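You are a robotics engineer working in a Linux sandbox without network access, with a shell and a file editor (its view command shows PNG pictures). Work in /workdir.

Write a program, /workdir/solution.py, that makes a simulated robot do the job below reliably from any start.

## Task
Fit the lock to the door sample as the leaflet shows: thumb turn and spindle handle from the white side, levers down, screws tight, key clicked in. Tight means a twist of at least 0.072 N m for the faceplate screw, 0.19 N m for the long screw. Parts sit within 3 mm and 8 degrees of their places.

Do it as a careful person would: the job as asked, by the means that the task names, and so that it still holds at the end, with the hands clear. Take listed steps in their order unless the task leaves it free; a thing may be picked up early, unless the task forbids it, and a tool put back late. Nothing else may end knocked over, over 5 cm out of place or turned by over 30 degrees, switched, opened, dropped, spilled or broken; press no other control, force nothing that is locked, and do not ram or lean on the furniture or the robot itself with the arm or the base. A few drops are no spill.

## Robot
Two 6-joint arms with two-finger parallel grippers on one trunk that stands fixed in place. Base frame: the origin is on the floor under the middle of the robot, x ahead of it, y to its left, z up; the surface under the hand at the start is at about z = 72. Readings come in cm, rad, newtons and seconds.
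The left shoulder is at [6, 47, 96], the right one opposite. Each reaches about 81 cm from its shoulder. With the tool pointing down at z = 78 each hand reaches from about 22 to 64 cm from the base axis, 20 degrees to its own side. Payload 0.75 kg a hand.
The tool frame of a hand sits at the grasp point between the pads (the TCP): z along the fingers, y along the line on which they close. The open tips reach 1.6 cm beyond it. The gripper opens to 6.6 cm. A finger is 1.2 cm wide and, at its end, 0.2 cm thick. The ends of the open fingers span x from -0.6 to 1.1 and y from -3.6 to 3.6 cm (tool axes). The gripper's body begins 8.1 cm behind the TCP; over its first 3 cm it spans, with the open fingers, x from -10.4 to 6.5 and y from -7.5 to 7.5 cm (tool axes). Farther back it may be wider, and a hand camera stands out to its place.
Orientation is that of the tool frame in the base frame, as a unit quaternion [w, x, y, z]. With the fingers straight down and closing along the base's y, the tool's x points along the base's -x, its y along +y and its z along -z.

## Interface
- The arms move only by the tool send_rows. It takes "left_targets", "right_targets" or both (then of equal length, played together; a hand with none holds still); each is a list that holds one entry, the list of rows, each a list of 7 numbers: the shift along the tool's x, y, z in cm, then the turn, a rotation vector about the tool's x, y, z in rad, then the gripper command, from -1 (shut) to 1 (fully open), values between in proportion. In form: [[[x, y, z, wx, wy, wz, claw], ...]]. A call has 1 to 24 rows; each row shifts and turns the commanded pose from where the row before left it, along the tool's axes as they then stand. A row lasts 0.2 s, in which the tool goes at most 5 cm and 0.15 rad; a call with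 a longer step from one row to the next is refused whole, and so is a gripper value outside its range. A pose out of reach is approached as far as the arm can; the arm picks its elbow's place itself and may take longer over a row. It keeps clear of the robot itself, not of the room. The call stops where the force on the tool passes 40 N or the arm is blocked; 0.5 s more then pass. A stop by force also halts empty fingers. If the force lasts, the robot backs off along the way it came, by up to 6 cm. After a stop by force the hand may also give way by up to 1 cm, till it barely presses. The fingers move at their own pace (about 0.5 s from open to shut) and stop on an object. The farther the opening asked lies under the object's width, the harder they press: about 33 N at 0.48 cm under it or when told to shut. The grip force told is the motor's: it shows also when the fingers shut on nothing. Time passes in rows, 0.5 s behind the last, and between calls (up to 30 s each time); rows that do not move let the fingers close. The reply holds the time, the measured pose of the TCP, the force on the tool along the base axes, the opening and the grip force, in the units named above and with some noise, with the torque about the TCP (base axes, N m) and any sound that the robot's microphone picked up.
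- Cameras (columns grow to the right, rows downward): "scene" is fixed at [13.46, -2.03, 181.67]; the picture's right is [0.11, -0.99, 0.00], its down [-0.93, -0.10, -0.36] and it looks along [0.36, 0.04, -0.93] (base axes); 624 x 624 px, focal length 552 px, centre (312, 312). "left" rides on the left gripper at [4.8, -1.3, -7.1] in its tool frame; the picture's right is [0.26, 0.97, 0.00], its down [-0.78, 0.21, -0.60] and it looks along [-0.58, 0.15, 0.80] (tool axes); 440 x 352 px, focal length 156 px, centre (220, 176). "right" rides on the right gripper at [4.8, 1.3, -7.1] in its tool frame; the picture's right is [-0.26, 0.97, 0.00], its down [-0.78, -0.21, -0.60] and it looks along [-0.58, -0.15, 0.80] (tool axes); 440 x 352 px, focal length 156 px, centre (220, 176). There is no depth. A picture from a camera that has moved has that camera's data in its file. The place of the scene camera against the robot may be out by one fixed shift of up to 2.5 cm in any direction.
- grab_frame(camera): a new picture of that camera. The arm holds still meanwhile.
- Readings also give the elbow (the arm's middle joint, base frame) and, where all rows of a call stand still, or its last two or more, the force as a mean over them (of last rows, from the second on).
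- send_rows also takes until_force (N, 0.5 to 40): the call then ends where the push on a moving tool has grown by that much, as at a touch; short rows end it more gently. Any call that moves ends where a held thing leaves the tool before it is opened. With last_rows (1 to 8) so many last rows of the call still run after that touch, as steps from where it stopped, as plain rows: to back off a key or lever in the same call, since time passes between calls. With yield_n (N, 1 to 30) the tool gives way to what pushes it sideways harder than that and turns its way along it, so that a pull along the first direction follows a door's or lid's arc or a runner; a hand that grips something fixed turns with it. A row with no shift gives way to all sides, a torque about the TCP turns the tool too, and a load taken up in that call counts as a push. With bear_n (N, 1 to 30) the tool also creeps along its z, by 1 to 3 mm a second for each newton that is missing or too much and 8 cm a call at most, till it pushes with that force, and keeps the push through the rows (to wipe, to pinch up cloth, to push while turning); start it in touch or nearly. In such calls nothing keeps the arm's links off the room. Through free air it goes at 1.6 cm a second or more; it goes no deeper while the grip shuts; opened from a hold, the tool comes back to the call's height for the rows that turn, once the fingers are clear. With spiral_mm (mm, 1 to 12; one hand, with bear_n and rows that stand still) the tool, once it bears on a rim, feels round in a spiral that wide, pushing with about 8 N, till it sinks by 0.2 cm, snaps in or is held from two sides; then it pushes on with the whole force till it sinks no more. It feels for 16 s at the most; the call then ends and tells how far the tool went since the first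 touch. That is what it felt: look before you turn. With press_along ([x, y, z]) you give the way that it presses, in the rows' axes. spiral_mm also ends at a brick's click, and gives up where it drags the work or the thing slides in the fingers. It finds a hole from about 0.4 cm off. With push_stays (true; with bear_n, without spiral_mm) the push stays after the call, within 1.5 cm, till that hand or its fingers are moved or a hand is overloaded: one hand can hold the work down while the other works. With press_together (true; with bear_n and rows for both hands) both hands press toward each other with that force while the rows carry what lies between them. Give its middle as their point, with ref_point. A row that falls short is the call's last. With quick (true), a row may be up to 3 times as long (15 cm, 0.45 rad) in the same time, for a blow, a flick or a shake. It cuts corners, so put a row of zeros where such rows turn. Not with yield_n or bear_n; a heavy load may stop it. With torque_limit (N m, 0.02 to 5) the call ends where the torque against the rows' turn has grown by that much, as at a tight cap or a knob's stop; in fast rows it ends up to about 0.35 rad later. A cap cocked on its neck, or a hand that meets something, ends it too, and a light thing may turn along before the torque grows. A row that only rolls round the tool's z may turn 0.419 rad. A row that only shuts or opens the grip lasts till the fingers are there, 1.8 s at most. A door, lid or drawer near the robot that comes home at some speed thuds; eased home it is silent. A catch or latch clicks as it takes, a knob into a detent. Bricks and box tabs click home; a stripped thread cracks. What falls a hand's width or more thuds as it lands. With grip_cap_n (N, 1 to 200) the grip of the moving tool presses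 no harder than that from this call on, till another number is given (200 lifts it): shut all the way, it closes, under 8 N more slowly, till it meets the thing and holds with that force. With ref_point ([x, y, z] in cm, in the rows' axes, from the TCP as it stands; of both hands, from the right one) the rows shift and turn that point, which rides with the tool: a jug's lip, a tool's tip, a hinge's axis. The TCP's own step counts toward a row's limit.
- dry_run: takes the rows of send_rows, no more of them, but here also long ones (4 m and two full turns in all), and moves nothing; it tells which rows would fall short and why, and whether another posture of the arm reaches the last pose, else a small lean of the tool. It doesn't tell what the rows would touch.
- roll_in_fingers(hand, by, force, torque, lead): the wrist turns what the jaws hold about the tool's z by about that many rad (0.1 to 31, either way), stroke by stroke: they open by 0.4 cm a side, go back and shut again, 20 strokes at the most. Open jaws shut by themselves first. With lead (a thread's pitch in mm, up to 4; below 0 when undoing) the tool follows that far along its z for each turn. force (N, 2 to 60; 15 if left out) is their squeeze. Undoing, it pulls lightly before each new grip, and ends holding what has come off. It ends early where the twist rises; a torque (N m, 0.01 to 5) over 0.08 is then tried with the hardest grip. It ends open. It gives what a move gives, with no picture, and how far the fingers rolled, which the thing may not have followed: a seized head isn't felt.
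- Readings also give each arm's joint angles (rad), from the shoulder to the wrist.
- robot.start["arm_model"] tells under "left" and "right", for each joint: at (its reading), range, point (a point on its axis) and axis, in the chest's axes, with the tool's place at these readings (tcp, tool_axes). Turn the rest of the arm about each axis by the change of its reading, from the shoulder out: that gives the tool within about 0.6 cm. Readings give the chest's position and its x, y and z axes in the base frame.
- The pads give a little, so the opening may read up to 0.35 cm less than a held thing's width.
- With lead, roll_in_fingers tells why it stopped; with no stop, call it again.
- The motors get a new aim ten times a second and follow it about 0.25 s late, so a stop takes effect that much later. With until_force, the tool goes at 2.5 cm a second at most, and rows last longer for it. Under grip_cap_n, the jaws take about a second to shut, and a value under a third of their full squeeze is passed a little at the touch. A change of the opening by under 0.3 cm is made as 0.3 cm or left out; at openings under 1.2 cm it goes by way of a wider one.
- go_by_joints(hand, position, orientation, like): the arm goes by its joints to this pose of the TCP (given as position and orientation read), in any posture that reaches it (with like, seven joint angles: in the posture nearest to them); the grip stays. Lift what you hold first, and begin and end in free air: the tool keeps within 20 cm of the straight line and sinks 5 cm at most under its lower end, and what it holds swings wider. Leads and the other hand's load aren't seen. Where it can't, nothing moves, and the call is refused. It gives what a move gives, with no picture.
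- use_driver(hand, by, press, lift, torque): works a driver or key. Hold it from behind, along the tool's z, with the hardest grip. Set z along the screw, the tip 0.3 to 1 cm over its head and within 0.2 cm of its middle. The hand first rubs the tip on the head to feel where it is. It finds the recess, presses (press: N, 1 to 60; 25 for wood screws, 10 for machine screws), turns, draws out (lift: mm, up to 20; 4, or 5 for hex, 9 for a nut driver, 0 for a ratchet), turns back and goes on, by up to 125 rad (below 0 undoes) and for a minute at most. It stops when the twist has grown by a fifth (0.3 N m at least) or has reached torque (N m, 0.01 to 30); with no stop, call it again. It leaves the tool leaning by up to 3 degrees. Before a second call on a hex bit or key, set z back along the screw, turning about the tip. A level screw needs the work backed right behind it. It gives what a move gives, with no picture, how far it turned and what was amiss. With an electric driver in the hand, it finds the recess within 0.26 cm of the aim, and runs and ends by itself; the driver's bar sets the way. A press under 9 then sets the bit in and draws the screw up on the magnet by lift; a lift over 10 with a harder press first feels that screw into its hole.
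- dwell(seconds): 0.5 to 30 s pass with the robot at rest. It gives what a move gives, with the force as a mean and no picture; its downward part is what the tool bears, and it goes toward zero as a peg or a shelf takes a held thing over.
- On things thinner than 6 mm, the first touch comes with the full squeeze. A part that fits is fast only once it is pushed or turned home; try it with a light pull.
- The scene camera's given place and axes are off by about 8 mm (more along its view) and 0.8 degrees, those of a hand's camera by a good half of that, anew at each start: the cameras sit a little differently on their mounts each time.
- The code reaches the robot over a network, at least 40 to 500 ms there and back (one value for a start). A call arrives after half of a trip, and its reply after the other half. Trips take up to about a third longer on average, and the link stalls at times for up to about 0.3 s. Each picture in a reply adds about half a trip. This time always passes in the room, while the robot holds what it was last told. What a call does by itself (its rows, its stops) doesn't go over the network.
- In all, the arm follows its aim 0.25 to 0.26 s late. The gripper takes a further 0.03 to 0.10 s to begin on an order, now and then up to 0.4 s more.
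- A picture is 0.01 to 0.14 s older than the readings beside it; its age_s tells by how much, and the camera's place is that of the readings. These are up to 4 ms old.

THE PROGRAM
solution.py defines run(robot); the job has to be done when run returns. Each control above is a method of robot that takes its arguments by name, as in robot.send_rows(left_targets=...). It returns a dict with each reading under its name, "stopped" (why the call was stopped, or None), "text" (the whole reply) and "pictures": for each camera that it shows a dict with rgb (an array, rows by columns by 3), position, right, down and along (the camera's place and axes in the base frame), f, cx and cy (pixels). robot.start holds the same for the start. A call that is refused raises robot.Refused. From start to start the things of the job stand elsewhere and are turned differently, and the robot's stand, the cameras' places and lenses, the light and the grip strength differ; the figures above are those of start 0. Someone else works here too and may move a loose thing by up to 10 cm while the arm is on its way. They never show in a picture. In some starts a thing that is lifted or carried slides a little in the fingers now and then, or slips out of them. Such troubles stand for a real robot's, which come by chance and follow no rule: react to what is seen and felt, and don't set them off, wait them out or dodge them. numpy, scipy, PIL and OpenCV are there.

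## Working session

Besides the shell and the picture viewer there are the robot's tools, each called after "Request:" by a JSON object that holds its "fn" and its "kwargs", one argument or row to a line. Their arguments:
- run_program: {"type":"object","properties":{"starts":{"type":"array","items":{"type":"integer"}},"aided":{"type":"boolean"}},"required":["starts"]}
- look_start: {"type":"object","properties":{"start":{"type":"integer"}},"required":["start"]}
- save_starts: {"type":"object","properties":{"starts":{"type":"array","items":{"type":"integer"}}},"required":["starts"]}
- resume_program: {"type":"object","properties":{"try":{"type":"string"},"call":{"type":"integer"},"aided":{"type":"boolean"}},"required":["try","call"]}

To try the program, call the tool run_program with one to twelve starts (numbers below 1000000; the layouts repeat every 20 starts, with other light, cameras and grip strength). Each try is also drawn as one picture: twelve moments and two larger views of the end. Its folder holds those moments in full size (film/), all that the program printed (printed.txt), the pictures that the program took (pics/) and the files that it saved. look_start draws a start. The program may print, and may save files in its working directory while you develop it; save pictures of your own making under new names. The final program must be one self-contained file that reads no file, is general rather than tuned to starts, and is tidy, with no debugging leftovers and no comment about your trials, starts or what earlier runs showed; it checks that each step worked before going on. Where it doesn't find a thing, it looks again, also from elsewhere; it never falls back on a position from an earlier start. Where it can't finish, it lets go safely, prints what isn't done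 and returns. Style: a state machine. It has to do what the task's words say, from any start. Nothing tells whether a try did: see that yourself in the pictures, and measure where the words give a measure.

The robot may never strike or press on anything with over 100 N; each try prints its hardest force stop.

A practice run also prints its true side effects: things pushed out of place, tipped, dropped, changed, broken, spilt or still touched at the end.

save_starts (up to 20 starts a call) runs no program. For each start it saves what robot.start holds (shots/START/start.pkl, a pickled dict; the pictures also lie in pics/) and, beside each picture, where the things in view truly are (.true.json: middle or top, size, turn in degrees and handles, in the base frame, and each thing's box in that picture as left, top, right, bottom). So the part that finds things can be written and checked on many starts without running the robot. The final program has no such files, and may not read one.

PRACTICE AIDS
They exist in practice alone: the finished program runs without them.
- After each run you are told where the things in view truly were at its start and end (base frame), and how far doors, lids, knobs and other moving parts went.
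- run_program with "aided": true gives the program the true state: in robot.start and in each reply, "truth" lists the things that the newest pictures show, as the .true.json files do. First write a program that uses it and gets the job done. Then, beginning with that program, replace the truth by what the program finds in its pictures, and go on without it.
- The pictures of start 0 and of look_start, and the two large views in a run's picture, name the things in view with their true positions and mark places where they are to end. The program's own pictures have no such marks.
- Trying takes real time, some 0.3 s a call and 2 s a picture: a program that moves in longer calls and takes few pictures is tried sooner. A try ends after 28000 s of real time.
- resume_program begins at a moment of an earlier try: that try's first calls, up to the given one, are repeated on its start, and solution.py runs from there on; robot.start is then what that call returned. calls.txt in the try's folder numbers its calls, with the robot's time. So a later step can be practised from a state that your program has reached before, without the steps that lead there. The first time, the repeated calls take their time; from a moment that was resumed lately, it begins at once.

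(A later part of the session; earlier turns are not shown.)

```bash
cd /workdir && cat src/55_kinematics.py src/58_arm.py
```

```text
# ----------------------------------------------------------------------------
# Kinematics of one arm, for whole arrays of postures at once.
# ----------------------------------------------------------------------------

UPPER_ARM, FOREARM, HAND = np.array([6.0, 0.0, 30.0]), 30.0, 19.98
TOOL_AXES = np.array([[0, 0, 1.0], [0, 1, 0], [-1, 0, 0]])
LOWEST = np.array([-2.9, -1.6, 0.36, -2.95, -1.74, -2.95])
HIGHEST = np.array([2.9, 1.15, 2.75, 2.95, 1.9, 2.95])


def spin(axis, angles):
    """Rotations about one of the three axes."""
    result = np.zeros(np.shape(angles) + (3, 3))
    i, j = (axis + 1) % 3, (axis + 2) % 3
    result[..., axis, axis] = 1
    result[..., i, i] = result[..., j, j] = np.cos(angles)
    result[..., j, i] = np.sin(angles)
    result[..., i, j] = -result[..., j, i]
    return result


def chain(sense, joints):
    """Tool pose against the shoulder, and each joint's axis and pivot. The left arm's sense is -1."""
    waist, shoulder, elbow, roll, pitch, twist = np.moveaxis(np.asarray(joints, float), -1, 0)
    base = spin(2, sense * waist)
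    upper = base @ spin(1, shoulder)
    fore = upper @ spin(1, elbow - np.pi / 2) @ spin(0, sense * roll)
    hand = fore @ spin(1, pitch) @ spin(0, sense * twist)
    bend = upper @ UPPER_ARM
    wrist = bend + FOREARM * fore[..., 0]
    tool = np.zeros(base.shape[:-2] + (4, 4))
    tool[..., :3, :3], tool[..., :3, 3], tool[..., 3, 3] = hand @ TOOL_AXES, wrist + HAND * hand[..., 0], 1
    pivots = np.stack([0 * bend, 0 * bend, bend, wrist, wrist, wrist], -2)
    return tool, np.stack([sense * base[..., 2], base[..., 1], base[..., 1],
                           sense * fore[..., 0], fore[..., 1], sense * hand[..., 0]], -2), pivots


def jacobian(sense, joints):
    tool, directions, pivots = chain(sense, joints)
    return np.vstack([np.cross(directions, tool[:3, 3] - pivots).T, directions.T])


def postures(sense, tool):
    """The two sets of joint angles, wrist bent either way, for tool poses; NaN where out of reach."""
    x, y, z = np.moveaxis(tool[..., :3, 3] - HAND * tool[..., :3, 2], -1, 0)
    upper, lean = np.linalg.norm(UPPER_ARM), np.arctan2(UPPER_ARM[0], UPPER_ARM[2])
    cosine = (x * x + y * y + z * z - upper ** 2 - FOREARM ** 2) / (2 * upper * FOREARM)
    bend = np.arccos(np.where(np.abs(cosine) <= 1, cosine, np.nan))
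    rise = np.arctan2(z, np.hypot(x, y)) + np.arctan2(FOREARM * np.sin(bend), upper + FOREARM * np.cos(bend))
    waist, shoulder, elbow = np.arctan2(y, x), np.pi / 2 - lean - rise, bend + lean
    wrist = np.swapaxes(spin(2, waist) @ spin(1, shoulder + elbow - np.pi / 2), -1, -2) @ tool[..., :3, :3] @ TOOL_AXES.T
    return np.array([np.stack([sense * waist, shoulder, elbow,
                               sense * np.arctan2(way * wrist[..., 1, 0], -way * wrist[..., 2, 0]),
                               way * np.arccos(np.clip(wrist[..., 0, 0], -1, 1)),
                               sense * np.arctan2(way * wrist[..., 0, 1], way * wrist[..., 0, 2])], -1)
                     for way in (1, -1)])


def leeway(joints):
    """How far the joints are from their nearest limit; below zero beyond it or out of reach."""
    return np.nan_to_num(np.minimum(joints - LOWEST, HIGHEST - joints).min(-1), nan=-1.0)


def ease(joints):
    """A merit for postures that are far from the limits, the straight wrist and a twisted forearm."""
    return (8 * np.minimum(leeway(joints), 0.35) + 4 * np.minimum(np.abs(joints[..., 4]), 0.4)
            - 0.15 * np.abs(joints[..., 3]) - 0.1 * np.abs(joints[..., 5]))


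def gaps(centres, radii, solids):
    """The least gap between sets of balls and the solids."""
    if not solids:
        return np.full(centres.shape[:-2], np.inf)
    frames = np.array([solid[0] for solid in solids], np.float32)
    halves = np.array([solid[1] for solid in solids], np.float32)
    local = centres.astype(np.float32) @ np.concatenate(frames[:, :3, :3], 1)
    local = local.reshape(centres.shape[:-1] + (len(solids), 3)) - np.einsum("si,sij->sj", frames[:, :3, 3], frames[:, :3, :3])
    beyond = np.abs(local) - halves
    distance = np.sqrt((np.maximum(beyond, 0) ** 2).sum(-1)) + np.minimum(beyond.max(-1), 0)
    return (distance.min(-1) - radii).min(-1)


# ----------------------------------------------------------------------------
# One arm: its calibration, its ways through free air and its closed-loop moves.
# ----------------------------------------------------------------------------

class Trouble(Exception):
    """A step did not go as planned."""


class Links(Frame):
    """The chain from shoulder to tool; its error is each joint's offset from its reading."""

    def __init__(self, scene, base, sense):
        super().__init__(scene, base, np.eye(4), np.eye(6) * (1.8 * DEG) ** 2)
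        self.sense, self.readings, self.offsets = sense, np.zeros(6), np.zeros(6)

    def own_effect(self):
        return jacobian(self.sense, self.readings + self.offsets)

    def correct(self, step):
        self.offsets = self.offsets + step
        self.local = chain(self.sense, self.readings + self.offsets)[0]


class Friction:
    """Learns by how much each joint's aim must lead it: sag + way * drag."""
    SCATTER = np.array([0.9, 1.5, 2.2, 3, 2.5, 4]) * 1e-3
    SAG_DOUBT, DRAG_DOUBT = np.array([1, 7, 6, 8, 6, 5]) * 1e-3, np.array([0.6, 2.5, 1.2, 1, 1, 1]) * 1e-3

    def __init__(self):
        self.sag = np.array([0, -13, -3, 0, 0, 0]) * 1e-3
        self.usual = np.array([2.3, 14.5, 7, 2.5, 3, 2]) * 1e-3
        self.drag, self.covariance = self.usual, np.zeros((6, 2, 2))
        self.forget(1.0)

    def forget(self, share):
        self.drag = self.drag + share * (self.usual - self.drag)
        self.covariance *= 1 - share
        self.covariance[:, 0, 0] += share * self.SAG_DOUBT ** 2
        self.covariance[:, 1, 1] += share * self.DRAG_DOUBT ** 2

    def lead(self, ways):
        return self.sag + ways * self.drag

    def learn(self, lags, moved, ways):
        """A joint that moved shows its lead; one that stuck shows only that it needs more."""
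        short = np.clip(1.5e-3 - moved * ways, 0, 2.5e-3)
        pattern = np.column_stack([np.ones(6), ways]) * (ways != 0)[:, None]
        cross = np.einsum("jab,jb->ja", self.covariance, pattern)
        sigma = np.sqrt((cross * pattern).sum(1) + self.SCATTER ** 2)
        excess = np.clip((ways * (lags - self.lead(ways)) - short) / sigma, -3, 3)
        beyond = np.sqrt(2 / np.pi) / erfcx(excess / np.sqrt(2))
        surprise, told = np.where(short > 0, [beyond, beyond * (beyond - excess)], [excess, np.ones(6)])
        gain = cross / sigma[:, None]
        self.sag = self.sag + gain[:, 0] * surprise * ways
        self.drag = np.clip(self.drag + gain[:, 1] * surprise * ways, 0.3 * self.usual, 1.6 * self.usual)
        self.covariance -= told[:, None, None] * gain[:, :, None] * gain[:, None]


class Arm:
    STIFFNESS = np.array([43, 265, 227, 30, 100, 10.0])    # N m / rad
    LEVERS = np.array([60, 55, 40, 14, 22, 10.0])          # about how far the hand goes per rad
    SLACK = doubt(0.07, 0.15, lever=(0, 0, 10))            # what the calibration cannot explain
    SUBSETS = [np.flatnonzero(mask >> np.arange(6) & 1) for mask in range(64)]
    FIXTURES = [(pose((-1, 0, 41)), np.array([18.5, 70, 41.5]), False)]

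    def __init__(self, robot, scene, name):
        self.robot, self.scene, self.name = robot, scene, name
        self.sense = -1 if name == "left" else 1
        self.shoulder = pose((6, -47 * self.sense, 96))
        self.base = Frame(scene, None, self.shoulder, doubt(0.4, 0.5))
        self.links = Links(scene, self.base, self.sense)
        self.tool = Frame(scene, self.links, np.eye(4), self.SLACK)
        self.friction, self.claw, self.load, self.backing = Friction(), 1.0, None, None
        self.read(robot.start)
        self.command, self.aim, self.target = self.measured, self.joints, self.joints
        self.ways = np.zeros(6)
        data = robot.start["pictures"][name]
        view = pose(data["position"], axes(data["along"], data["right"]))
        self.camera = Frame(scene, self.tool, inverse(self.measured) @ view, doubt(0.4, 0.4))
        self.lens = data
        scene.arms.append(self)

    @property
    def other(self):
        return next(arm for arm in self.scene.arms if arm is not self)

    @property
    def joints(self):
        return self.links.readings

    # Readings

    def read(self, reply):
        w, x, y, z = reply[self.name + "_orientation"]
        self.measured = pose(reply[self.name + "_position"], Rotation.from_quat([x, y, z, w]).as_matrix())
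        self.opening = reply[self.name + "_grip_width"]
        self.force = np.array(reply.get(self.name + "_mean force", reply[self.name + "_contact_force"]))
        self.torque = np.array(reply[self.name + "_ft_torque"])
        joints = np.delete(reply[self.name + "_joint angles"], 2)
        trust = np.repeat([0.12, 0.7], 3)
        miss = trust * difference(self.measured, self.shoulder @ chain(self.sense, joints)[0])
        effect = trust[:, None] * jacobian(self.sense, joints)
        joints = joints + np.linalg.solve(effect.T @ effect + np.eye(6), effect.T @ miss)
        way = np.abs(joints - self.joints).sum()
        self.links.readings = joints
        self.links.correct(0)
        if way > 0.004:
            self.fade(np.exp(-way / 0.8))
            self.friction.forget(min(0.3 * way + way ** 2, 1.0))

    def fade(self, kept):
        """What was learnt of the slack holds only near the posture where it was seen."""
        slot, covariance = self.tool.slot, self.scene.covariance
        covariance[slot] *= kept
        covariance[:, slot] *= kept
        covariance[slot, slot] += (1 - kept ** 2) * self.SLACK
        self.tool.local = between(np.eye(4), self.tool.local, kept)

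    def call(self, method, **arguments):
        reply = method(**arguments)
        for arm in self.scene.arms:
            arm.read(reply)
        self.scene.clicks += "click" in reply["text"] or "snap" in reply["text"]
        return reply

    def look(self):
        return self.masked(self.robot.grab_frame(camera=self.name)["pictures"][self.name])

    def masked(self, data):
        picture = Picture(data, self.camera.pose)
        for side in (-1, 1):
            picture.cover(place(self.tool.pose, finger_hull(self.opening, side)), 2)
        return picture

    # Postures

    def solve(self, tools):
        """Both sets of joint readings at which the tool truly has these poses."""
        return postures(self.sense, inverse(self.base.pose) @ tools @ inverse(self.tool.local)) - self.links.offsets

    def nearest(self, tool, joints):
        options = self.solve(tool)
        options[:, 3::2] = (options[:, 3::2] - joints[3::2] + np.pi) % (2 * np.pi) + joints[3::2] - np.pi
        return options[np.argmin(np.nan_to_num(np.abs(options - joints).sum(1)))]

    def balls(self, joints, opening=None, laden=True):
        """Centres and radii of balls that fill out the arm and its load."""
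        tool, _, pivots = chain(self.sense, joints + self.links.offsets)
        shares = np.linspace(0, 1, 6)[:, None]
        centres = [hands(tool, self.opening if opening is None else opening),
                   pivots[..., 2:3, :] * (1 - shares) + pivots[..., 3:4, :] * shares]
        radii = [HAND_RADII, np.full(6, 4.0)]
        if laden and self.load is not None:
            balls = self.load.shape.balls(self.load.local)
            centres.append(place(tool, balls[:, :3]))
            radii.append(balls[:, 3])
        return place(self.base.pose, np.concatenate(centres, -2)), np.concatenate(radii)

    def solids(self):
        centres, radii = self.balls(self.joints, laden=False)
        return [(pose(centre, self.tool.pose[:3, :3]), np.full(3, 0.75 * radius), False)
                for centre, radius in zip(centres, radii)]

    def span(self, point):
        return np.linalg.norm((point - self.shoulder[:3, 3])[:2])

    def clearance(self, joints, without=(), opening=None, laden=True, alone=False, coming=()):
        """The least gap that the arm leaves in each posture to the bench, the things and the other arm,
        also in the postures that this is coming to."""
        centres, radii = self.balls(joints, opening, laden)
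        gap = np.minimum(gaps(centres, radii, self.scene.solids([self.load, *without]) + self.FIXTURES),
                         (centres[..., 2] - radii).min(-1) - BENCH)
        if alone:
            return gap
        for posture in (self.other.joints, *coming):
            others, their_radii = self.other.balls(posture, laden=False)
            apart = (cdist(centres.reshape(-1, 3), others) - their_radii).min(1).reshape(centres.shape[:-1])
            gap = np.minimum(gap, (apart - radii).min(-1) - 0.5)
        return gap

    def route(self, goal, tilt=180, margin=2.5):
        """Postures that lead to a goal through free air, with the load tilted by no more than asked."""
        start, rng = self.joints, np.random.default_rng(0)
        ends = np.array([start, goal])
        allowed = np.minimum(self.clearance(ends) - 0.3, margin)
        if allowed[1] < -1:
            raise Trouble(f"something is in the {self.name} arm's way")
        up = chain(self.sense, start)[0][2, :3]

        def clear(joints):
            away = np.abs((joints[:, None] - ends) * self.LEVERS).sum(2)
            upright = chain(self.sense, joints)[0][:, 2, :3] @ up >= np.cos(min(tilt, 180) * DEG) - 1e-9
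            return upright & (self.clearance(joints) > np.minimum((allowed + 0.08 * away).min(1), margin))

        def free(a, b):
            return clear(np.linspace(a, b, int(np.abs((b - a) * self.LEVERS).sum() / 2.5) + 3)).all()

        if free(start, goal):
            return [goal]
        samples = start + np.clip(rng.uniform(-0.3, 1.3, (500, 1)), 0, 1) * (goal - start)
        samples += rng.uniform(0, 1, (500, 1)) * (rng.normal(size=(500, 6)) * [0.3, 0.3, 0.4, 0.4, 0.4, 0.4]
                                                  + [0, -0.6, 0.1, 0, 0.2, 0])
        samples = samples[leeway(samples) > 0]
        nodes = np.vstack([ends, samples[clear(samples)][:120]])
        lengths, checked = cdist(nodes * self.LEVERS, nodes * self.LEVERS) ** 1.2 + 8, set()
        for _ in range(600):
            distances, before = dijkstra(lengths, indices=0, return_predecessors=True)
            if np.isinf(distances[1]):
                break
            path = [1]
            while path[0]:
                path.insert(0, before[path[0]])
            for a, b in zip(path, path[1:]):
                if (a, b) not in checked and not free(nodes[a], nodes[b]):
                    lengths[a, b] = lengths[b, a] = 0
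                    break
                checked.add((a, b))
            else:
                return list(nodes[path[1:]])
        return None

    def vantage(self, points, direction, distance, coming=()):
        """A posture from which the camera sees the points from about that direction and distance."""
        rng, count, middle = np.random.default_rng(0), 3000, np.mean(points, 0)
        picture = self.masked(self.lens)
        wander = np.linspace(0, 1, count)[:, None]
        views = unit(unit(direction) + 0.45 * wander * rng.normal(size=(count, 3)))
        ranges = distance * (1 + wander * rng.uniform(size=(count, 1)))
        sides = unit(np.cross(views, rng.normal(size=(count, 3))))
        cameras = np.tile(np.eye(4), (count, 1, 1))
        aside = spin(1, rng.normal(size=count) * 0.2) @ spin(0, rng.uniform(-0.65, -0.2, count))
        cameras[:, :3, :3] = np.stack([sides, np.cross(views, sides), views], 2) @ aside
        cameras[:, :3, 3] = middle - views * ranges
        local = (points - cameras[:, None, :3, 3]) @ cameras[:, :3, :3]
        pixels = picture.centre + picture.f * local[..., :2] / np.maximum(local[..., 2:], 0.1)
        shown = np.mean([picture.shows(pixels + [0, shift], 15) for shift in (0, 15)], (0, 2))
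        joints = self.solve(cameras @ inverse(self.camera.local))
        cost = (8 * (1 - shown) + 3 * np.linalg.norm(views - unit(direction), axis=1) + 2 * ranges[:, 0] / distance
                + 0.008 * np.abs((joints - self.joints) * self.LEVERS).sum(-1) + 0.15 * np.abs(joints[..., 3]))
        cost[(leeway(joints) < 0.03) | (np.abs(joints[..., 4]) < 0.2)] = np.inf
        cost, joints, free = cost.ravel(), joints.reshape(-1, 6), []
        order = np.argsort(cost)[:np.isfinite(cost).sum()]
        while len(order) and len(free) < 25:
            free += list(order[:200][self.clearance(joints[order[:200]], coming=coming) > 2.2][:25])
            order = order[200:]
        if not free:
            raise Trouble(f"the {self.name} arm finds no place to look from")
        solids = self.other.solids()
        return joints[min(free, key=lambda i: cost[i] + 8 * hidden(cameras[i % count, :3, 3], points, solids).mean())]

    # Moves

    def rows_to(self, aims, pace):
        """Rows that lead the aim through these joint angles, easing off at both ends."""
        path, marks = np.array([self.aim, *aims]), [0.0]
        for start, end in zip(path, path[1:]):
            tools = chain(self.sense, np.linspace(start, end, 5))[0]
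            motion = np.array([difference(b, a) for a, b in zip(tools, tools[1:])])
            marks.append(marks[-1] + max(4 * np.linalg.norm(motion[:, :3], axis=1).max(), 1e-3,
                                         4 * np.linalg.norm(motion[:, 3:], axis=1).max() / 0.03,
                                         np.abs(end - start).max() / 0.035))
        stops = [0.0]
        while stops[-1] < marks[-1]:
            done, left = stops[-1], marks[-1] - stops[-1]
            stops.append(min(done + min(pace, 0.5 + 0.7 * done, 0.15 + 0.55 * left), marks[-1]))
        stops = sorted({*stops[1:], *np.array(marks[1:])[np.diff(marks) > 2 * pace]})
        aims = np.column_stack([np.interp(stops, marks, angles) for angles in path.T])
        rows = []
        for tool in self.shoulder @ chain(self.sense, aims)[0]:
            change = inverse(self.command) @ tool
            shift, twist = change[:3, 3].round(2), turn_vector(change[:3, :3]).round(4)
            self.command = self.command @ pose(shift, turn(twist))
            rows.append([*shift.tolist(), *twist.tolist(), self.claw])
        self.aim = path[-1]
        return rows

    def send(self, rows):
        for first in range(0, len(rows), 24):
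            reply = self.call(self.robot.send_rows, **{self.name + "_targets": [rows[first:first + 24]]})
            if reply["stopped"] or "out of reach" in reply["text"]:
                self.rest()
                if reply["stopped"]:
                    raise Trouble(reply["stopped"])
                return

    def rest(self):
        """Sets the aim to where the arm is; so it is known again after a move that was cut short."""
        self.target, self.ways = self.joints, np.zeros(6)
        self.aim = self.joints + self.friction.sag + self.give(self.joints)
        self.command = self.shoulder @ chain(self.sense, self.aim)[0]
        x, y, z, w = Rotation.from_matrix(self.command[:3, :3]).as_quat().tolist()
        goal = dict(hand=self.name, position=self.command[:3, 3].tolist(), orientation=[w, x, y, z],
                    like=np.insert(self.aim, 2, 0).tolist())
        try:
            self.call(self.robot.go_by_joints, **goal)
        except self.robot.Refused:
            self.other.relax()
            self.call(self.robot.go_by_joints, **goal)

    def give(self, joints, force=np.zeros(3)):
        """How far the soft joints yield when the tool bears its load and pushes with a force."""
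        effect = jacobian(self.sense, joints)
        torques = force @ effect[:3]
        if self.load is not None:
            lever = chain(self.sense, joints)[0][:3, :3] @ place(self.load.local, self.load.centre)
            torques = torques + self.load.weight * (carry(lever) @ effect)[2]
        return torques / 100 / self.STIFFNESS

    def follow(self, targets, pace=4.0, force=np.zeros(3), free=True):
        """Leads the joints through these readings, the tool pushing with a force."""
        before, aims = self.joints, []
        for target in targets:
            step = target - self.target
            self.ways = np.where(np.abs(step) > 0.004 * np.abs(step).max(), np.sign(step), self.ways)
            is_long = np.abs(step * self.LEVERS).sum() > 5
            for stop in ([target - 0.98 * step, target] if is_long else [target]):
                aims.append(stop + self.friction.lead(self.ways) + self.give(stop, force))
            self.target = target
        self.send(self.rows_to(aims, pace))
        if free:
            self.friction.learn(self.aim - self.joints - self.give(self.joints), self.joints - before, self.ways)

    def travel(self, goal, pace=4.0, tilt=180):
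        for _ in range(4):
            route = self.route(goal, tilt) or self.route(goal, 2 * tilt) or self.route(goal, margin=1.5)
            if route is None:
                break
            self.follow(route, pace)
            if np.abs(self.joints - goal).max() < 0.1:
                return
            self.rest()
        raise Trouble(f"the {self.name} arm finds no free way")

    def track(self, tools):
        """The joint readings along tool poses, going on from the last target."""
        targets = [self.target]
        for tool in tools:
            targets.append(self.nearest(tool, targets[-1]))
            if leeway(targets[-1]) < -0.04:
                raise Trouble(f"the {self.name} arm cannot reach that far")
        return targets[1:]

    def line(self, goal, pace=1.5, free=True):
        """Moves the tool straight to a pose."""
        start, self.target = self.tool.pose, self.joints
        step = difference(goal, start)
        count = int(max(np.linalg.norm(step[:3]), 25 * np.linalg.norm(step[3:])) / pace) + 1
        self.follow(self.track([between(start, goal, (i + 1) / count) for i in range(count)]), free=free)

    def settle(self, goal, tolerance, tries=10, free=True):
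        """Brings the tool to a pose within a covariance, each time by the joints that spoil the least."""
        weight = np.linalg.cholesky(np.linalg.inv(tolerance)).T
        for _ in range(tries):
            miss = weight @ difference(goal, self.tool.pose)
            if np.linalg.norm(miss) < 1:
                return True
            effect = weight @ self.tool.effect()[:, self.links.slot]
            noise = ((effect * Friction.SCATTER) ** 2).sum(0)
            options = []
            for subset in self.SUBSETS[1:]:
                part, step = effect[:, subset], np.zeros(6)
                step[subset] = np.linalg.solve(part.T @ part + 200 * np.eye(len(subset)), part.T @ miss)
                options.append((((miss - effect @ step) ** 2).sum() + noise[subset].sum(), step))
            step = min(options, key=lambda option: option[0])[1]
            self.target, self.ways = self.joints, np.zeros(6)
            self.follow([self.joints + step], free=free)
        return np.linalg.norm(weight @ difference(goal, self.tool.pose)) < 1

    def lean(self, goal, way, force=np.zeros(3)):
        """Aims the tool at a pose that it nears along a way, to push with a force there."""
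        self.target = self.track([shifted(goal, -0.1 * way)])[0]
        self.follow(self.track([goal]), force=force, free=False)

    def haul(self, goal, limit, stride=0.8, force=0.0):
        """Moves the tool straight to a pose against a load, by a force up to a limit; returns the way left."""
        way = unit(goal[:3, 3] - self.tool.pose[:3, 3])
        force = force * way
        for _ in range(70):
            left = way @ difference(goal, self.tool.pose)[:3]
            if left < 0.15 or force @ way > limit:
                break
            stop = shifted(goal, -way * max(left - stride, 0))
            self.lean(stop, way, force)
            miss = difference(stop, self.tool.pose)[:3]
            force = force + 1.5 * miss + 1.5 * way * np.clip(miss @ way / min(left, stride), -1, 1)
        return left

    def back_off(self, way=3.5):
        self.line(self.tool.pose @ pose(-way * Z))

    def relax(self):
        self.target, self.ways = self.joints, np.zeros(6)
        self.follow([self.joints], pace=1.5, free=False)

    def grip(self, opening):
        self.claw = float(np.clip(opening / 3.3 - 1, -1, 1))
        self.send([[0, 0, 0, 0, 0, 0, self.claw]] * 2)
        return self.opening
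```

```bash
cd /workdir && cat src/60_grasps.py src/70_job.py
```

```text
# ----------------------------------------------------------------------------
# Grasps: which to take, and how to change one by way of the other hand.
# ----------------------------------------------------------------------------

STANDOFF = 3.5
GRASP = np.dtype([("pose", float, (4, 4)), ("width", float), ("opening", float), ("cost", float), ("final", bool)])


def pinches(point, normal, width, costs, depth=1.0, is_round=False, step=10, final=False):
    """Grasps all round a point, which lies so deep between the fingers. They close along the normal, or
    across it if it is a round bar's axis; `costs` tells for each angle by which they may come askew.
    A final grasp is one with which the part can be put in."""
    skews, angles, sides = (v.ravel() for v in np.meshgrid(list(costs), np.arange(0, 360, step), (1, -1)))
    frame = axes(normal, X if abs(normal[0]) < 0.9 else Y)
    z = (frame @ spin(2, angles * DEG) @ spin(1, -skews * DEG))[..., 0]
    y = sides[:, None] * unit(np.cross(normal, z) if is_round else normal - z * (z @ normal)[:, None])
    grasps = np.zeros(len(z), GRASP)
    grasps["pose"] = np.eye(4)
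    grasps["pose"][:, :3, :3] = np.stack([np.cross(y, z), y, z], 2)
    grasps["pose"][:, :3, 3] = point - grasps["pose"][:, :3, :3] @ [FINGERTIP[0], 0, depth]
    grasps["width"], grasps["opening"], grasps["final"] = width, min(1.1 * width + 1.1, 6.6), final
    grasps["cost"] = [costs[skew] for skew in skews]
    return grasps


def askew(most, step, price, base=0.0):
    return {angle: base + price * abs(angle) for angle in range(-most, most + 1, step)}


def leading(point, way, width, depth=1.0):
    """Final grasps that lead a part along a level way: square to it, from above and behind, the camera on top."""
    grasps = pinches(point, X, width, askew(8, 4, 0.15), depth, step=5, final=True)
    up, along = grasps["pose"][:, 2, 0], grasps["pose"][:, :3, 2]
    pitch = np.arctan2(-along[:, 2], along @ way) / DEG
    grasps["cost"] += 0.05 * np.abs(pitch - 35)
    return grasps[(up > 0) & (pitch > 18) & (pitch < 62)]


class Part(Thing):
    """A thing that the hands can take with these grasps, so heavy about its centre."""

    def __init__(self, scene, name, shape, grasps, weight=0.0, centre=(0, 0, 0)):
        super().__init__(scene, name, shape)
        self.weight, self.centre, self.taken = weight, centre, None
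        grasps = np.concatenate(grasps)
        path = np.stack([grasps["pose"] @ pose(-back * Z) for back in (0, 1, 2, STANDOFF)])
        room = gaps(hands(path, grasps["opening"]), HAND_RADII, shape.solids).min(0)
        grasps["cost"] += 2 * np.maximum(0.5 - room, 0)
        self.grasps = grasps[room > 0.1]

    @property
    def bearer(self):
        return next((arm for arm in self.scene.arms if arm.load is self), None)

    @property
    def held(self):
        """The grasp as it is now, in an array of one."""
        grasps = np.array([self.taken])
        grasps["pose"] = inverse(self.local)
        change = difference(grasps["pose"][0], self.taken["pose"])
        grasps["final"] &= np.linalg.norm(change[:3]) < 1.2 and np.linalg.norm(change[3:]) < 22 * DEG
        return grasps


def rate(arm, part, grasps, places, least=0.0):
    """For each grasp: how well the arm can follow the part through these places and draw back from
    the last, and the postures for that."""
    poses = grasps["pose"]
    joints = arm.solve(np.stack([*(where @ poses for where in places), places[-1] @ poses @ pose(-STANDOFF * Z)], 1))
    valid = (leeway(joints).min(-1) > 0.02) & (np.nan_to_num(np.abs(np.diff(joints, axis=-2))).max((-1, -2)) < 1.2)
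    gap = np.full(valid.shape, -1.0)
    if valid.any():
        openings = grasps["opening"][np.nonzero(valid)[1], None]
        gap[valid] = arm.clearance(joints[valid], [part], openings, laden=False, alone=True).min(-1)
    merit = np.where(gap > least, ease(joints).min(-1) + 2 * np.minimum(gap, 0.5) + 0.5 * np.minimum(gap, 2), -np.inf)
    return merit.max(0) - grasps["cost"], joints[merit.argmax(0), np.arange(len(grasps))]


def best_of(merits, count):
    order = np.argsort(-merits)[:count]
    return order[np.isfinite(merits[order])]


def concord(these, those):
    """For each pair of grasps, how well two hands can hold a part by them at once."""
    angle = np.arccos(np.clip(these["pose"][:, :3, 2] @ those["pose"][:, :3, 2].T, -1, 1)) / DEG
    room, others = np.zeros(angle.shape), hands(those["pose"], those["opening"])
    for row, hand, apart in zip(room, hands(these["pose"], these["opening"]), angle > 85):
        distances = (cdist(others[apart].reshape(-1, 3), hand) - HAND_RADII).min(1)
        row[apart] = (distances.reshape(-1, len(HAND_RADII)) - HAND_RADII).min(1)
    return np.where(room > 0.7, np.minimum(room, 2.5) - 0.02 * np.abs(angle - 120), -np.inf)


def meeting(part, giver, held, grasp):
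    """Postures in which one hand shows the part and the other stands before it, if it can be with
    both cameras looking down and a heavy part upright; and their merit."""
    rng, count, taker = np.random.default_rng(0), 5000, giver.other
    places = np.tile(np.eye(4), (count, 1, 1))
    places[:, :3, :3] = Rotation.from_quat(rng.normal(size=(count, 4))).as_matrix()
    middles = rng.uniform((37, -12, 94), (48, 12, 110), (count, 3))
    places[:, :3, 3] = middles - places[:, :3, :3] @ (held["pose"][:3, 3] + grasp["pose"][:3, 3]) / 2
    merit, choices = -0.04 * (middles[:, 2] - 94) + 8 * (part.weight > 2) * (places[:, 2, 2] - 1), []
    for arm, tools in ((giver, places[:, None] @ held["pose"]),
                       (taker, places[:, None] @ grasp["pose"] @ [np.eye(4), pose(-STANDOFF * Z)])):
        joints = arm.solve(tools)
        merits = np.where(leeway(joints).min(-1) > 0.08, ease(joints).min(-1), -np.inf)
        choices.append(joints[merits.argmax(0), np.arange(count)])
        merit += merits.max(0) + 3 * np.minimum(-(tools[:, 0] @ arm.camera.local)[:, 2, 2], 0.75)
    for i in best_of(merit, 40):
        showing, taking = choices[0][i, 0], choices[1][i]
        (first, radii), (second, _) = (giver.balls(showing, held["opening"], False),
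                                       taker.balls(taking[0], grasp["opening"], False))
        balls = part.shape.balls(places[i])
        if min(giver.clearance(showing, [part], laden=False, alone=True),
               taker.clearance(taking, [part], laden=False, alone=True).min(),
               gaps(balls[:, :3], balls[:, 3], part.scene.solids([part]))) > 2.5 \
                and (cdist(first, second) - radii - radii[:, None]).min() > 0.6:
            return merit[i], showing, taking[1]
    return -np.inf, None, None


def relay(part, bearer, starts, start_merits, arm, end_merits):
    """The best row of grasps, hand after hand, from one of the starts to a good one of the arm."""
    first, last = best_of(start_merits, 80), best_of(end_merits, 20)
    if not len(first) or not len(last):
        return None
    starts, ends = starts[first], part.grasps[last]
    if bearer is not arm:
        merit = start_merits[first, None] + concord(starts, ends) + end_merits[last]
        rows = [(merit.flat[k], [starts[k // len(ends)], ends[k % len(ends)]]) for k in best_of(merit.ravel(), 10)]
    else:
        before = start_merits[first, None] + concord(starts, part.grasps)
        after = end_merits[last, None] + concord(ends, part.grasps)
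        merit = before.max(0) + after.max(0) - part.grasps["cost"]
        rows = [(merit[k], [starts[before[:, k].argmax()], part.grasps[k], ends[after[:, k].argmax()]])
                for k in best_of(merit, 40)[::2]]
    arms = [bearer, bearer.other]
    merits = np.array([merit + sum(meeting(part, *step)[0] for step in zip(arms, row, row[1:])) for merit, row in rows])
    return next((rows[k][1] for k in best_of(merits, 1)), None)


class Course:
    """The straight way by which a part goes home. Seats and way are in the frame of the parent;
    the part's tip comes to the hole when it is `entry` short of its seat."""

    def __init__(self, part, parent, seats, way, tip, entry, hover=2.5):
        self.part, self.parent, self.seats, self.seat = part, parent, seats, seats[0]
        self.along, self.tip, self.entry, self.hover = way, np.array(tip, float), entry, entry + hover
        self.trim = np.zeros(6)

    @property
    def way(self):
        return self.parent.pose[:3, :3] @ self.along

    @property
    def frame(self):
        return axes(self.way, X)

    def place(self, short, seat=None):
        return self.parent.pose @ pose(-short * self.along) @ (self.seat if seat is None else seat)

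    def tool(self, short, aside=(0, 0)):
        return shifted(self.place(short) @ inverse(self.part.local), self.frame[:, :2] @ aside)

    def miss(self):
        """Where the tip is against its seat: across the way in two directions, and along it."""
        return (place(self.part.pose, self.tip) - place(self.place(0), self.tip)) @ self.frame

    @property
    def short(self):
        return -self.miss()[2]

    def rate(self, arm, grasps, least=0.0):
        """For each grasp the merit of the best seat, that seat's number, and the posture before it."""
        final = grasps["final"]
        merits, joints = np.full((len(self.seats), len(grasps)), -np.inf), np.zeros((len(self.seats), len(grasps), 5, 6))
        for i, seat in enumerate(self.seats):
            places = [self.place(short, seat) for short in (self.hover, self.entry, self.entry / 2, 0)]
            merits[i, final], joints[i, final] = rate(arm, self.part, grasps[final], places, least)
        best = merits.argmax(0)
        return merits.max(0), best, joints[best, np.arange(len(grasps)), 0]


# ----------------------------------------------------------------------------
# The things on the bench, and the skills that the steps are made of.
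# ----------------------------------------------------------------------------

def lying(where, shift, angle):
    """Doubt about a thing that stands on the bench, in its own axes."""
    return doubt([shift, shift, 0.03], [0.1, 0.1, angle], where[:3, :3].T)


def spun(where, count=18):
    return [where @ pose(rotation=turn(Z * 2 * np.pi * i / count)) for i in range(count)]


class Bench:
    def __init__(self, robot):
        self.robot, self.scene = robot, Scene()
        scene = self.scene
        self.left, self.right = Arm(robot, scene, "left"), Arm(robot, scene, "right")
        self.door = Part(scene, "door sample", door_shape(),
                         [pinches((x, 0, DOOR_TOP - 1.6), Y, 3.94, {0: 0}) for x in (-10, -6, -2, 3)])
        self.lock = Part(scene, "lock", lock_shape(),
                         [pinches((-0.385, 0, 1.15), X, 3.53, askew(16, 8, 0.2), 0.9, step=5, final=True)], 4.0, (0, 0, -3))
        self.cylinder = Part(scene, "cylinder", cylinder_shape(),
                             [leading((0, 4.8, 0), -Y, 3.1), pinches((0, 4.8, 0), X, 3.1, askew(36, 12, 0.15, 1)),
                              *(pinches((-0.84, y, 0), X, 3.2, askew(42, 14, 0.1, 0.5), 0.8, step=15) for y in (-1.9, 1.7))], 1.0)
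        self.key = Part(scene, "key", key_shape(),
                        [leading((0, -1.8, 0), Y, 2.55), pinches((0, -1.8, 0), X, 2.55, askew(24, 12, 0.15, 0.5)),
                         pinches((0, -0.15, 0), Y, 5.4, askew(20, 10, 0.15, 2), 0.9),
                         *(pinches((0, y, 0), Z, 0.22, {0: 0.5}, 1.1, step=15) for y in (0.9, 1.6))])
        tilts = {0: 0.5, -10: 0, -16: 0.5, -22: 1}
        grasps = np.concatenate([pinches((0, 0, z), Z, 4.3, tilts, 0.9, True, 9, final=True) for z in (13.8, 15.5, 17.5)])
        poses = grasps["pose"]
        grasps["cost"] += 0.2 * poses[:, 2, 3] + 5 * np.abs(poses[:, :2, 1]).min(1)
        grasps["final"] = poses[:, 2, 0] > 0
        self.driver = Part(scene, "driver", driver_shape(), [grasps], 3.0, (0, 0, 15))
        grasps = pinches((0, 0, -0.1), Z, 0.8, {0: 2, -15: 1, -30: 0, -38: 0.4, -46: 0.8}, 1.25, True, 15, final=True)
        grasps["cost"] += 1.5 * (grasps["pose"][:, 2, 0] > 0)
        self.screws = [Part(scene, name, screw_shape(length), [grasps])
                       for name, length in (("near screw", 2.4), ("far screw", 2.4), ("long screw", 5.8))]
        grasps = [leading((0, NECK - BEND, -BEND), -Y, 1.65, 1.6),
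                  *(pinches((0, NECK, z), Z, 1.7, askew(30, 15, 0.04, cost + depth), depth, True, 15)
                    for z, cost in ((-2.6, 0), (-5.5, 0.3), (-8.5, 1)) for depth in (0.4, 0.95))]
        self.spindle = Part(scene, "spindle handle", handle_shape(True), grasps, 1.5, (0, 2.8, -3.5))
        self.socket = Part(scene, "socket handle", handle_shape(False), grasps, 1.3, (0, 4, -4))
        self.stand = Thing(scene, "screw stand", block_shape((-2, -6, -4.5), (2, 6, 0)))
        self.leaflet = Thing(scene, "leaflet", leaflet_shape())
        self.block = Thing(scene, "tool block", tool_block_shape())
        self.rests = {
            self.lock: (Thing(scene, "holder", block_shape((-5, -3, 0), (5, 3, 4))), 8.3),
            self.cylinder: (Thing(scene, "rest", rest_shape([(-3.5, -3.7), (2.5, 4.3)], [(-2.5, -2.2), (-0.8, 2.2)])), 2.5),
            self.key: (Thing(scene, "rest", rest_shape([(-2, -2.7), (2, 2.3)], [(-0.8, -2.6), (0.8, -0.5)])), 2.4),
            self.driver: (self.block, 0.6)}
        self.fingers = Thing(scene, "fingers", Shape())
        for arm in scene.arms:
            self.check_camera(arm, robot.start["pictures"][arm.name])

    # Looking

    def check_camera(self, arm, data):
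        """The fingers show how the camera sits on the hand."""
        self.fingers.shape = finger_shape(arm.opening)
        self.fingers.reset(arm.tool, np.eye(4), doubt(0.005, 0.02))
        return self.scene.sight({arm: Picture(data, arm.camera.pose)}, self.fingers)

    def see(self, arms, *things):
        """Takes a picture with each of the arms; tells whether they show the last of the things."""
        views = {arm: arm.look() for arm in arms}
        return [self.scene.sight(views, thing) for thing in things][-1]

    def watch(self, arm, points, direction, distance, coming=()):
        arm.travel(arm.vantage(np.asarray(points), direction, distance, coming))

    def park(self, arm):
        aside = pose((34, -40 * arm.sense, 108), axes(-Z, -X))
        arm.travel(arm.nearest(aside, np.array([0.3, 0.3, 1.3, 0, 1.5, 0.3])))

    def nearer(self, thing):
        return min(self.scene.arms, key=lambda arm: arm.span(thing.pose[:3, 3]))

    def note(self, thing, where, shift, angle):
        """Takes a thing to stand at a pose, together with what it rests on or bears."""
        thing.reset(None, where, lying(where, shift, angle))
        thing.known = True
        if thing in self.rests and where[2, 2] > 0.99 and abs(where[2, 3] - BENCH - self.rests[thing][1]) < 0.2:
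            rest, height = self.rests[thing]
            rest.reset(thing, pose(-height * Z), lying(np.eye(4), 0.1, 1))
            rest.known = True
        if thing is self.driver:
            thing.loosen(doubt(0, [0.8, 0.8, 0], lever=-4 * Z))
        if thing is self.door:
            thing.play = lying(where, 0.4, 1.5)
        if thing is self.stand:
            for screw, y, z in zip(self.screws, (4, 0, -4), (1.45, 1.45, 1.75)):
                if not screw.known or screw.parent is thing:
                    screw.reset(thing, pose((0, y, z)), doubt(0.02, [0.5, 0.5, 0]))
                    screw.known = True

    def examine(self, thing):
        """Has a close look at a thing from the side of the nearer arm."""
        things = [self.stand, thing] if thing.parent is self.stand else [thing]
        arm, points = self.nearer(thing), things[0].outline()
        toward = unit((points.mean(0) - arm.shoulder[:3, 3]) * [1, 1, 0])
        self.watch(arm, points, toward - (0.5 if thing is self.driver else 1.3) * Z, 7 + 0.5 * np.ptp(points, axis=0).max())
        if not self.see([arm], *things):
            raise Trouble(f"the {thing.name} is not where it was")

    # Taking and letting go

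    def clasp(self, arm, part, grasp, standoff):
        """Goes to the standoff, looks, closes in and shuts the fingers on a part."""
        giver = part.bearer
        arm.grip(grasp["opening"])
        arm.travel(standoff)
        for back in (1.8, 0.0):
            if not self.see([arm] if giver is None else [arm, giver], part):
                raise Trouble(f"the {part.name} is not where it was")
            arm.line(part.pose @ grasp["pose"] @ pose(-back * Z))
        arm.settle(part.pose @ grasp["pose"], doubt(0.12, 1.5), tries=4)
        if not -min(0.5, 0.6 * grasp["width"]) < arm.grip(0) - grasp["width"] < 0.6:
            arm.grip(grasp["opening"])
            arm.back_off()
            raise Trouble(f"the fingers missed the {part.name}")

    def brace(self, arm, part, point):
        """Grips a part where it stands, near to a point, to hold it against the other hand."""
        merits, joints = rate(arm, part, part.grasps, [part.pose])
        merits -= 0.4 * np.linalg.norm(np.cross(place(part.pose, part.grasps["pose"][:, :3, 3]) - point, Y), axis=1)
        for choice in best_of(merits, 60):
            grasp = part.grasps[choice]
            if arm.clearance(joints[choice], [part], grasp["opening"]).min() > 0.5:
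                self.clasp(arm, part, grasp, joints[choice, -1])
                arm.backing = arm.tool.pose
                return
        raise Trouble(f"the {arm.name} hand finds no hold on the {part.name}")

    def unbrace(self, arm):
        arm.backing = None
        arm.relax()
        arm.grip(arm.opening + 1.5)
        arm.back_off()

    def take(self, arm, part, grasp, standoff):
        """Takes a part from where it is, be it in the other hand."""
        giver = part.bearer
        self.clasp(arm, part, grasp, standoff)
        if part in self.rests and self.rests[part][0].parent is part:
            self.rests[part][0].hand_to(None)
        part.hand_to(arm.tool)
        arm.load, hand = part, inverse(part.local)
        lever = -place(hand, FINGERTIP)
        part.loosen(doubt([0.06, 0.12, 0.06], 3, hand[:3, :3], lever))
        part.play = doubt([0.25, 0.05, 0.25], [6, 8, 6], hand[:3, :3], lever)
        if giver is not None:
            giver.load = None
            giver.grip(part.taken["opening"])
            giver.back_off()
        part.taken = grasp

    def check_hold(self, arm, eyes=(), marks=()):
        """Sees how the load lies in the hand now, and where the marks are."""
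        part = arm.load
        if not self.see([arm, *eyes], *marks, part) or arm.opening < max(part.taken["width"] - 0.6, 0.08):
            raise Trouble(f"the {part.name} has slipped")

    def let_go(self, arm, parent=None):
        part = arm.load
        arm.relax()
        part.hand_to(parent)
        part.play, arm.load = None, None
        arm.grip(part.taken["opening"])
        arm.back_off()

    @staticmethod
    def first_grasp(part, arm, end_merits, lift):
        """How to take a part up: if it can be with a grasp that suits its end, else with one that leads there."""
        places = [shifted(part.pose, lift * Z), part.pose]
        for least in (0, -0.4):
            rated = {hand: rate(hand, part, part.grasps, places, least) for hand in (arm, arm.other)}
            for choice in best_of(rated[arm][0] + end_merits, 1):
                return arm, part, part.grasps[choice], rated[arm][1][choice, -1]
            for hand in (arm.other, arm):
                row = relay(part, hand, part.grasps, rated[hand][0], arm, end_merits)
                if row is not None:
                    return hand, part, row[0], rated[hand][1][part.grasps == row[0]][0, -1]
        raise Trouble(f"the hands find no way to take the {part.name}")

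    def pick(self, part, arm, end_merits, lift):
        self.take(*self.first_grasp(part, arm, end_merits, lift))
        hand = part.bearer
        hand.line(shifted(hand.tool.pose, lift * Z), free=False)
        self.check_hold(hand)

    def hand_over(self, part, arm, end_merits):
        giver = part.bearer
        row = relay(part, giver, part.held, np.zeros(1), arm, end_merits)
        if row is None:
            raise Trouble(f"the hands find no way to turn the {part.name} round")
        _, showing, standoff = meeting(part, giver, *row[:2])
        self.park(giver.other)
        giver.travel(showing, pace=3)
        self.take(giver.other, part, row[1], standoff)
        self.check_hold(giver.other, [giver])

    def fetch(self, arm, course, lift, tilt=180):
        """Gets the part into the arm's hand and brings it before its seat."""
        part = course.part
        if part.bearer is None:
            self.examine(part)
        end_merits = course.rate(arm, part.grasps)[0]
        if part.bearer is None:
            self.pick(part, arm, end_merits, lift)
        for _ in range(5):
            merit, seat, posture = course.rate(arm, part.held, least=-0.2)
            if part.bearer is arm and np.isfinite(merit[0]):
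                course.seat = course.seats[seat[0]]
                self.park(arm.other)
                return arm.travel(posture[0], pace=3, tilt=tilt)
            self.hand_over(part, arm, end_merits)
        raise Trouble(f"the {part.name} does not come to lie right in the hand")
```

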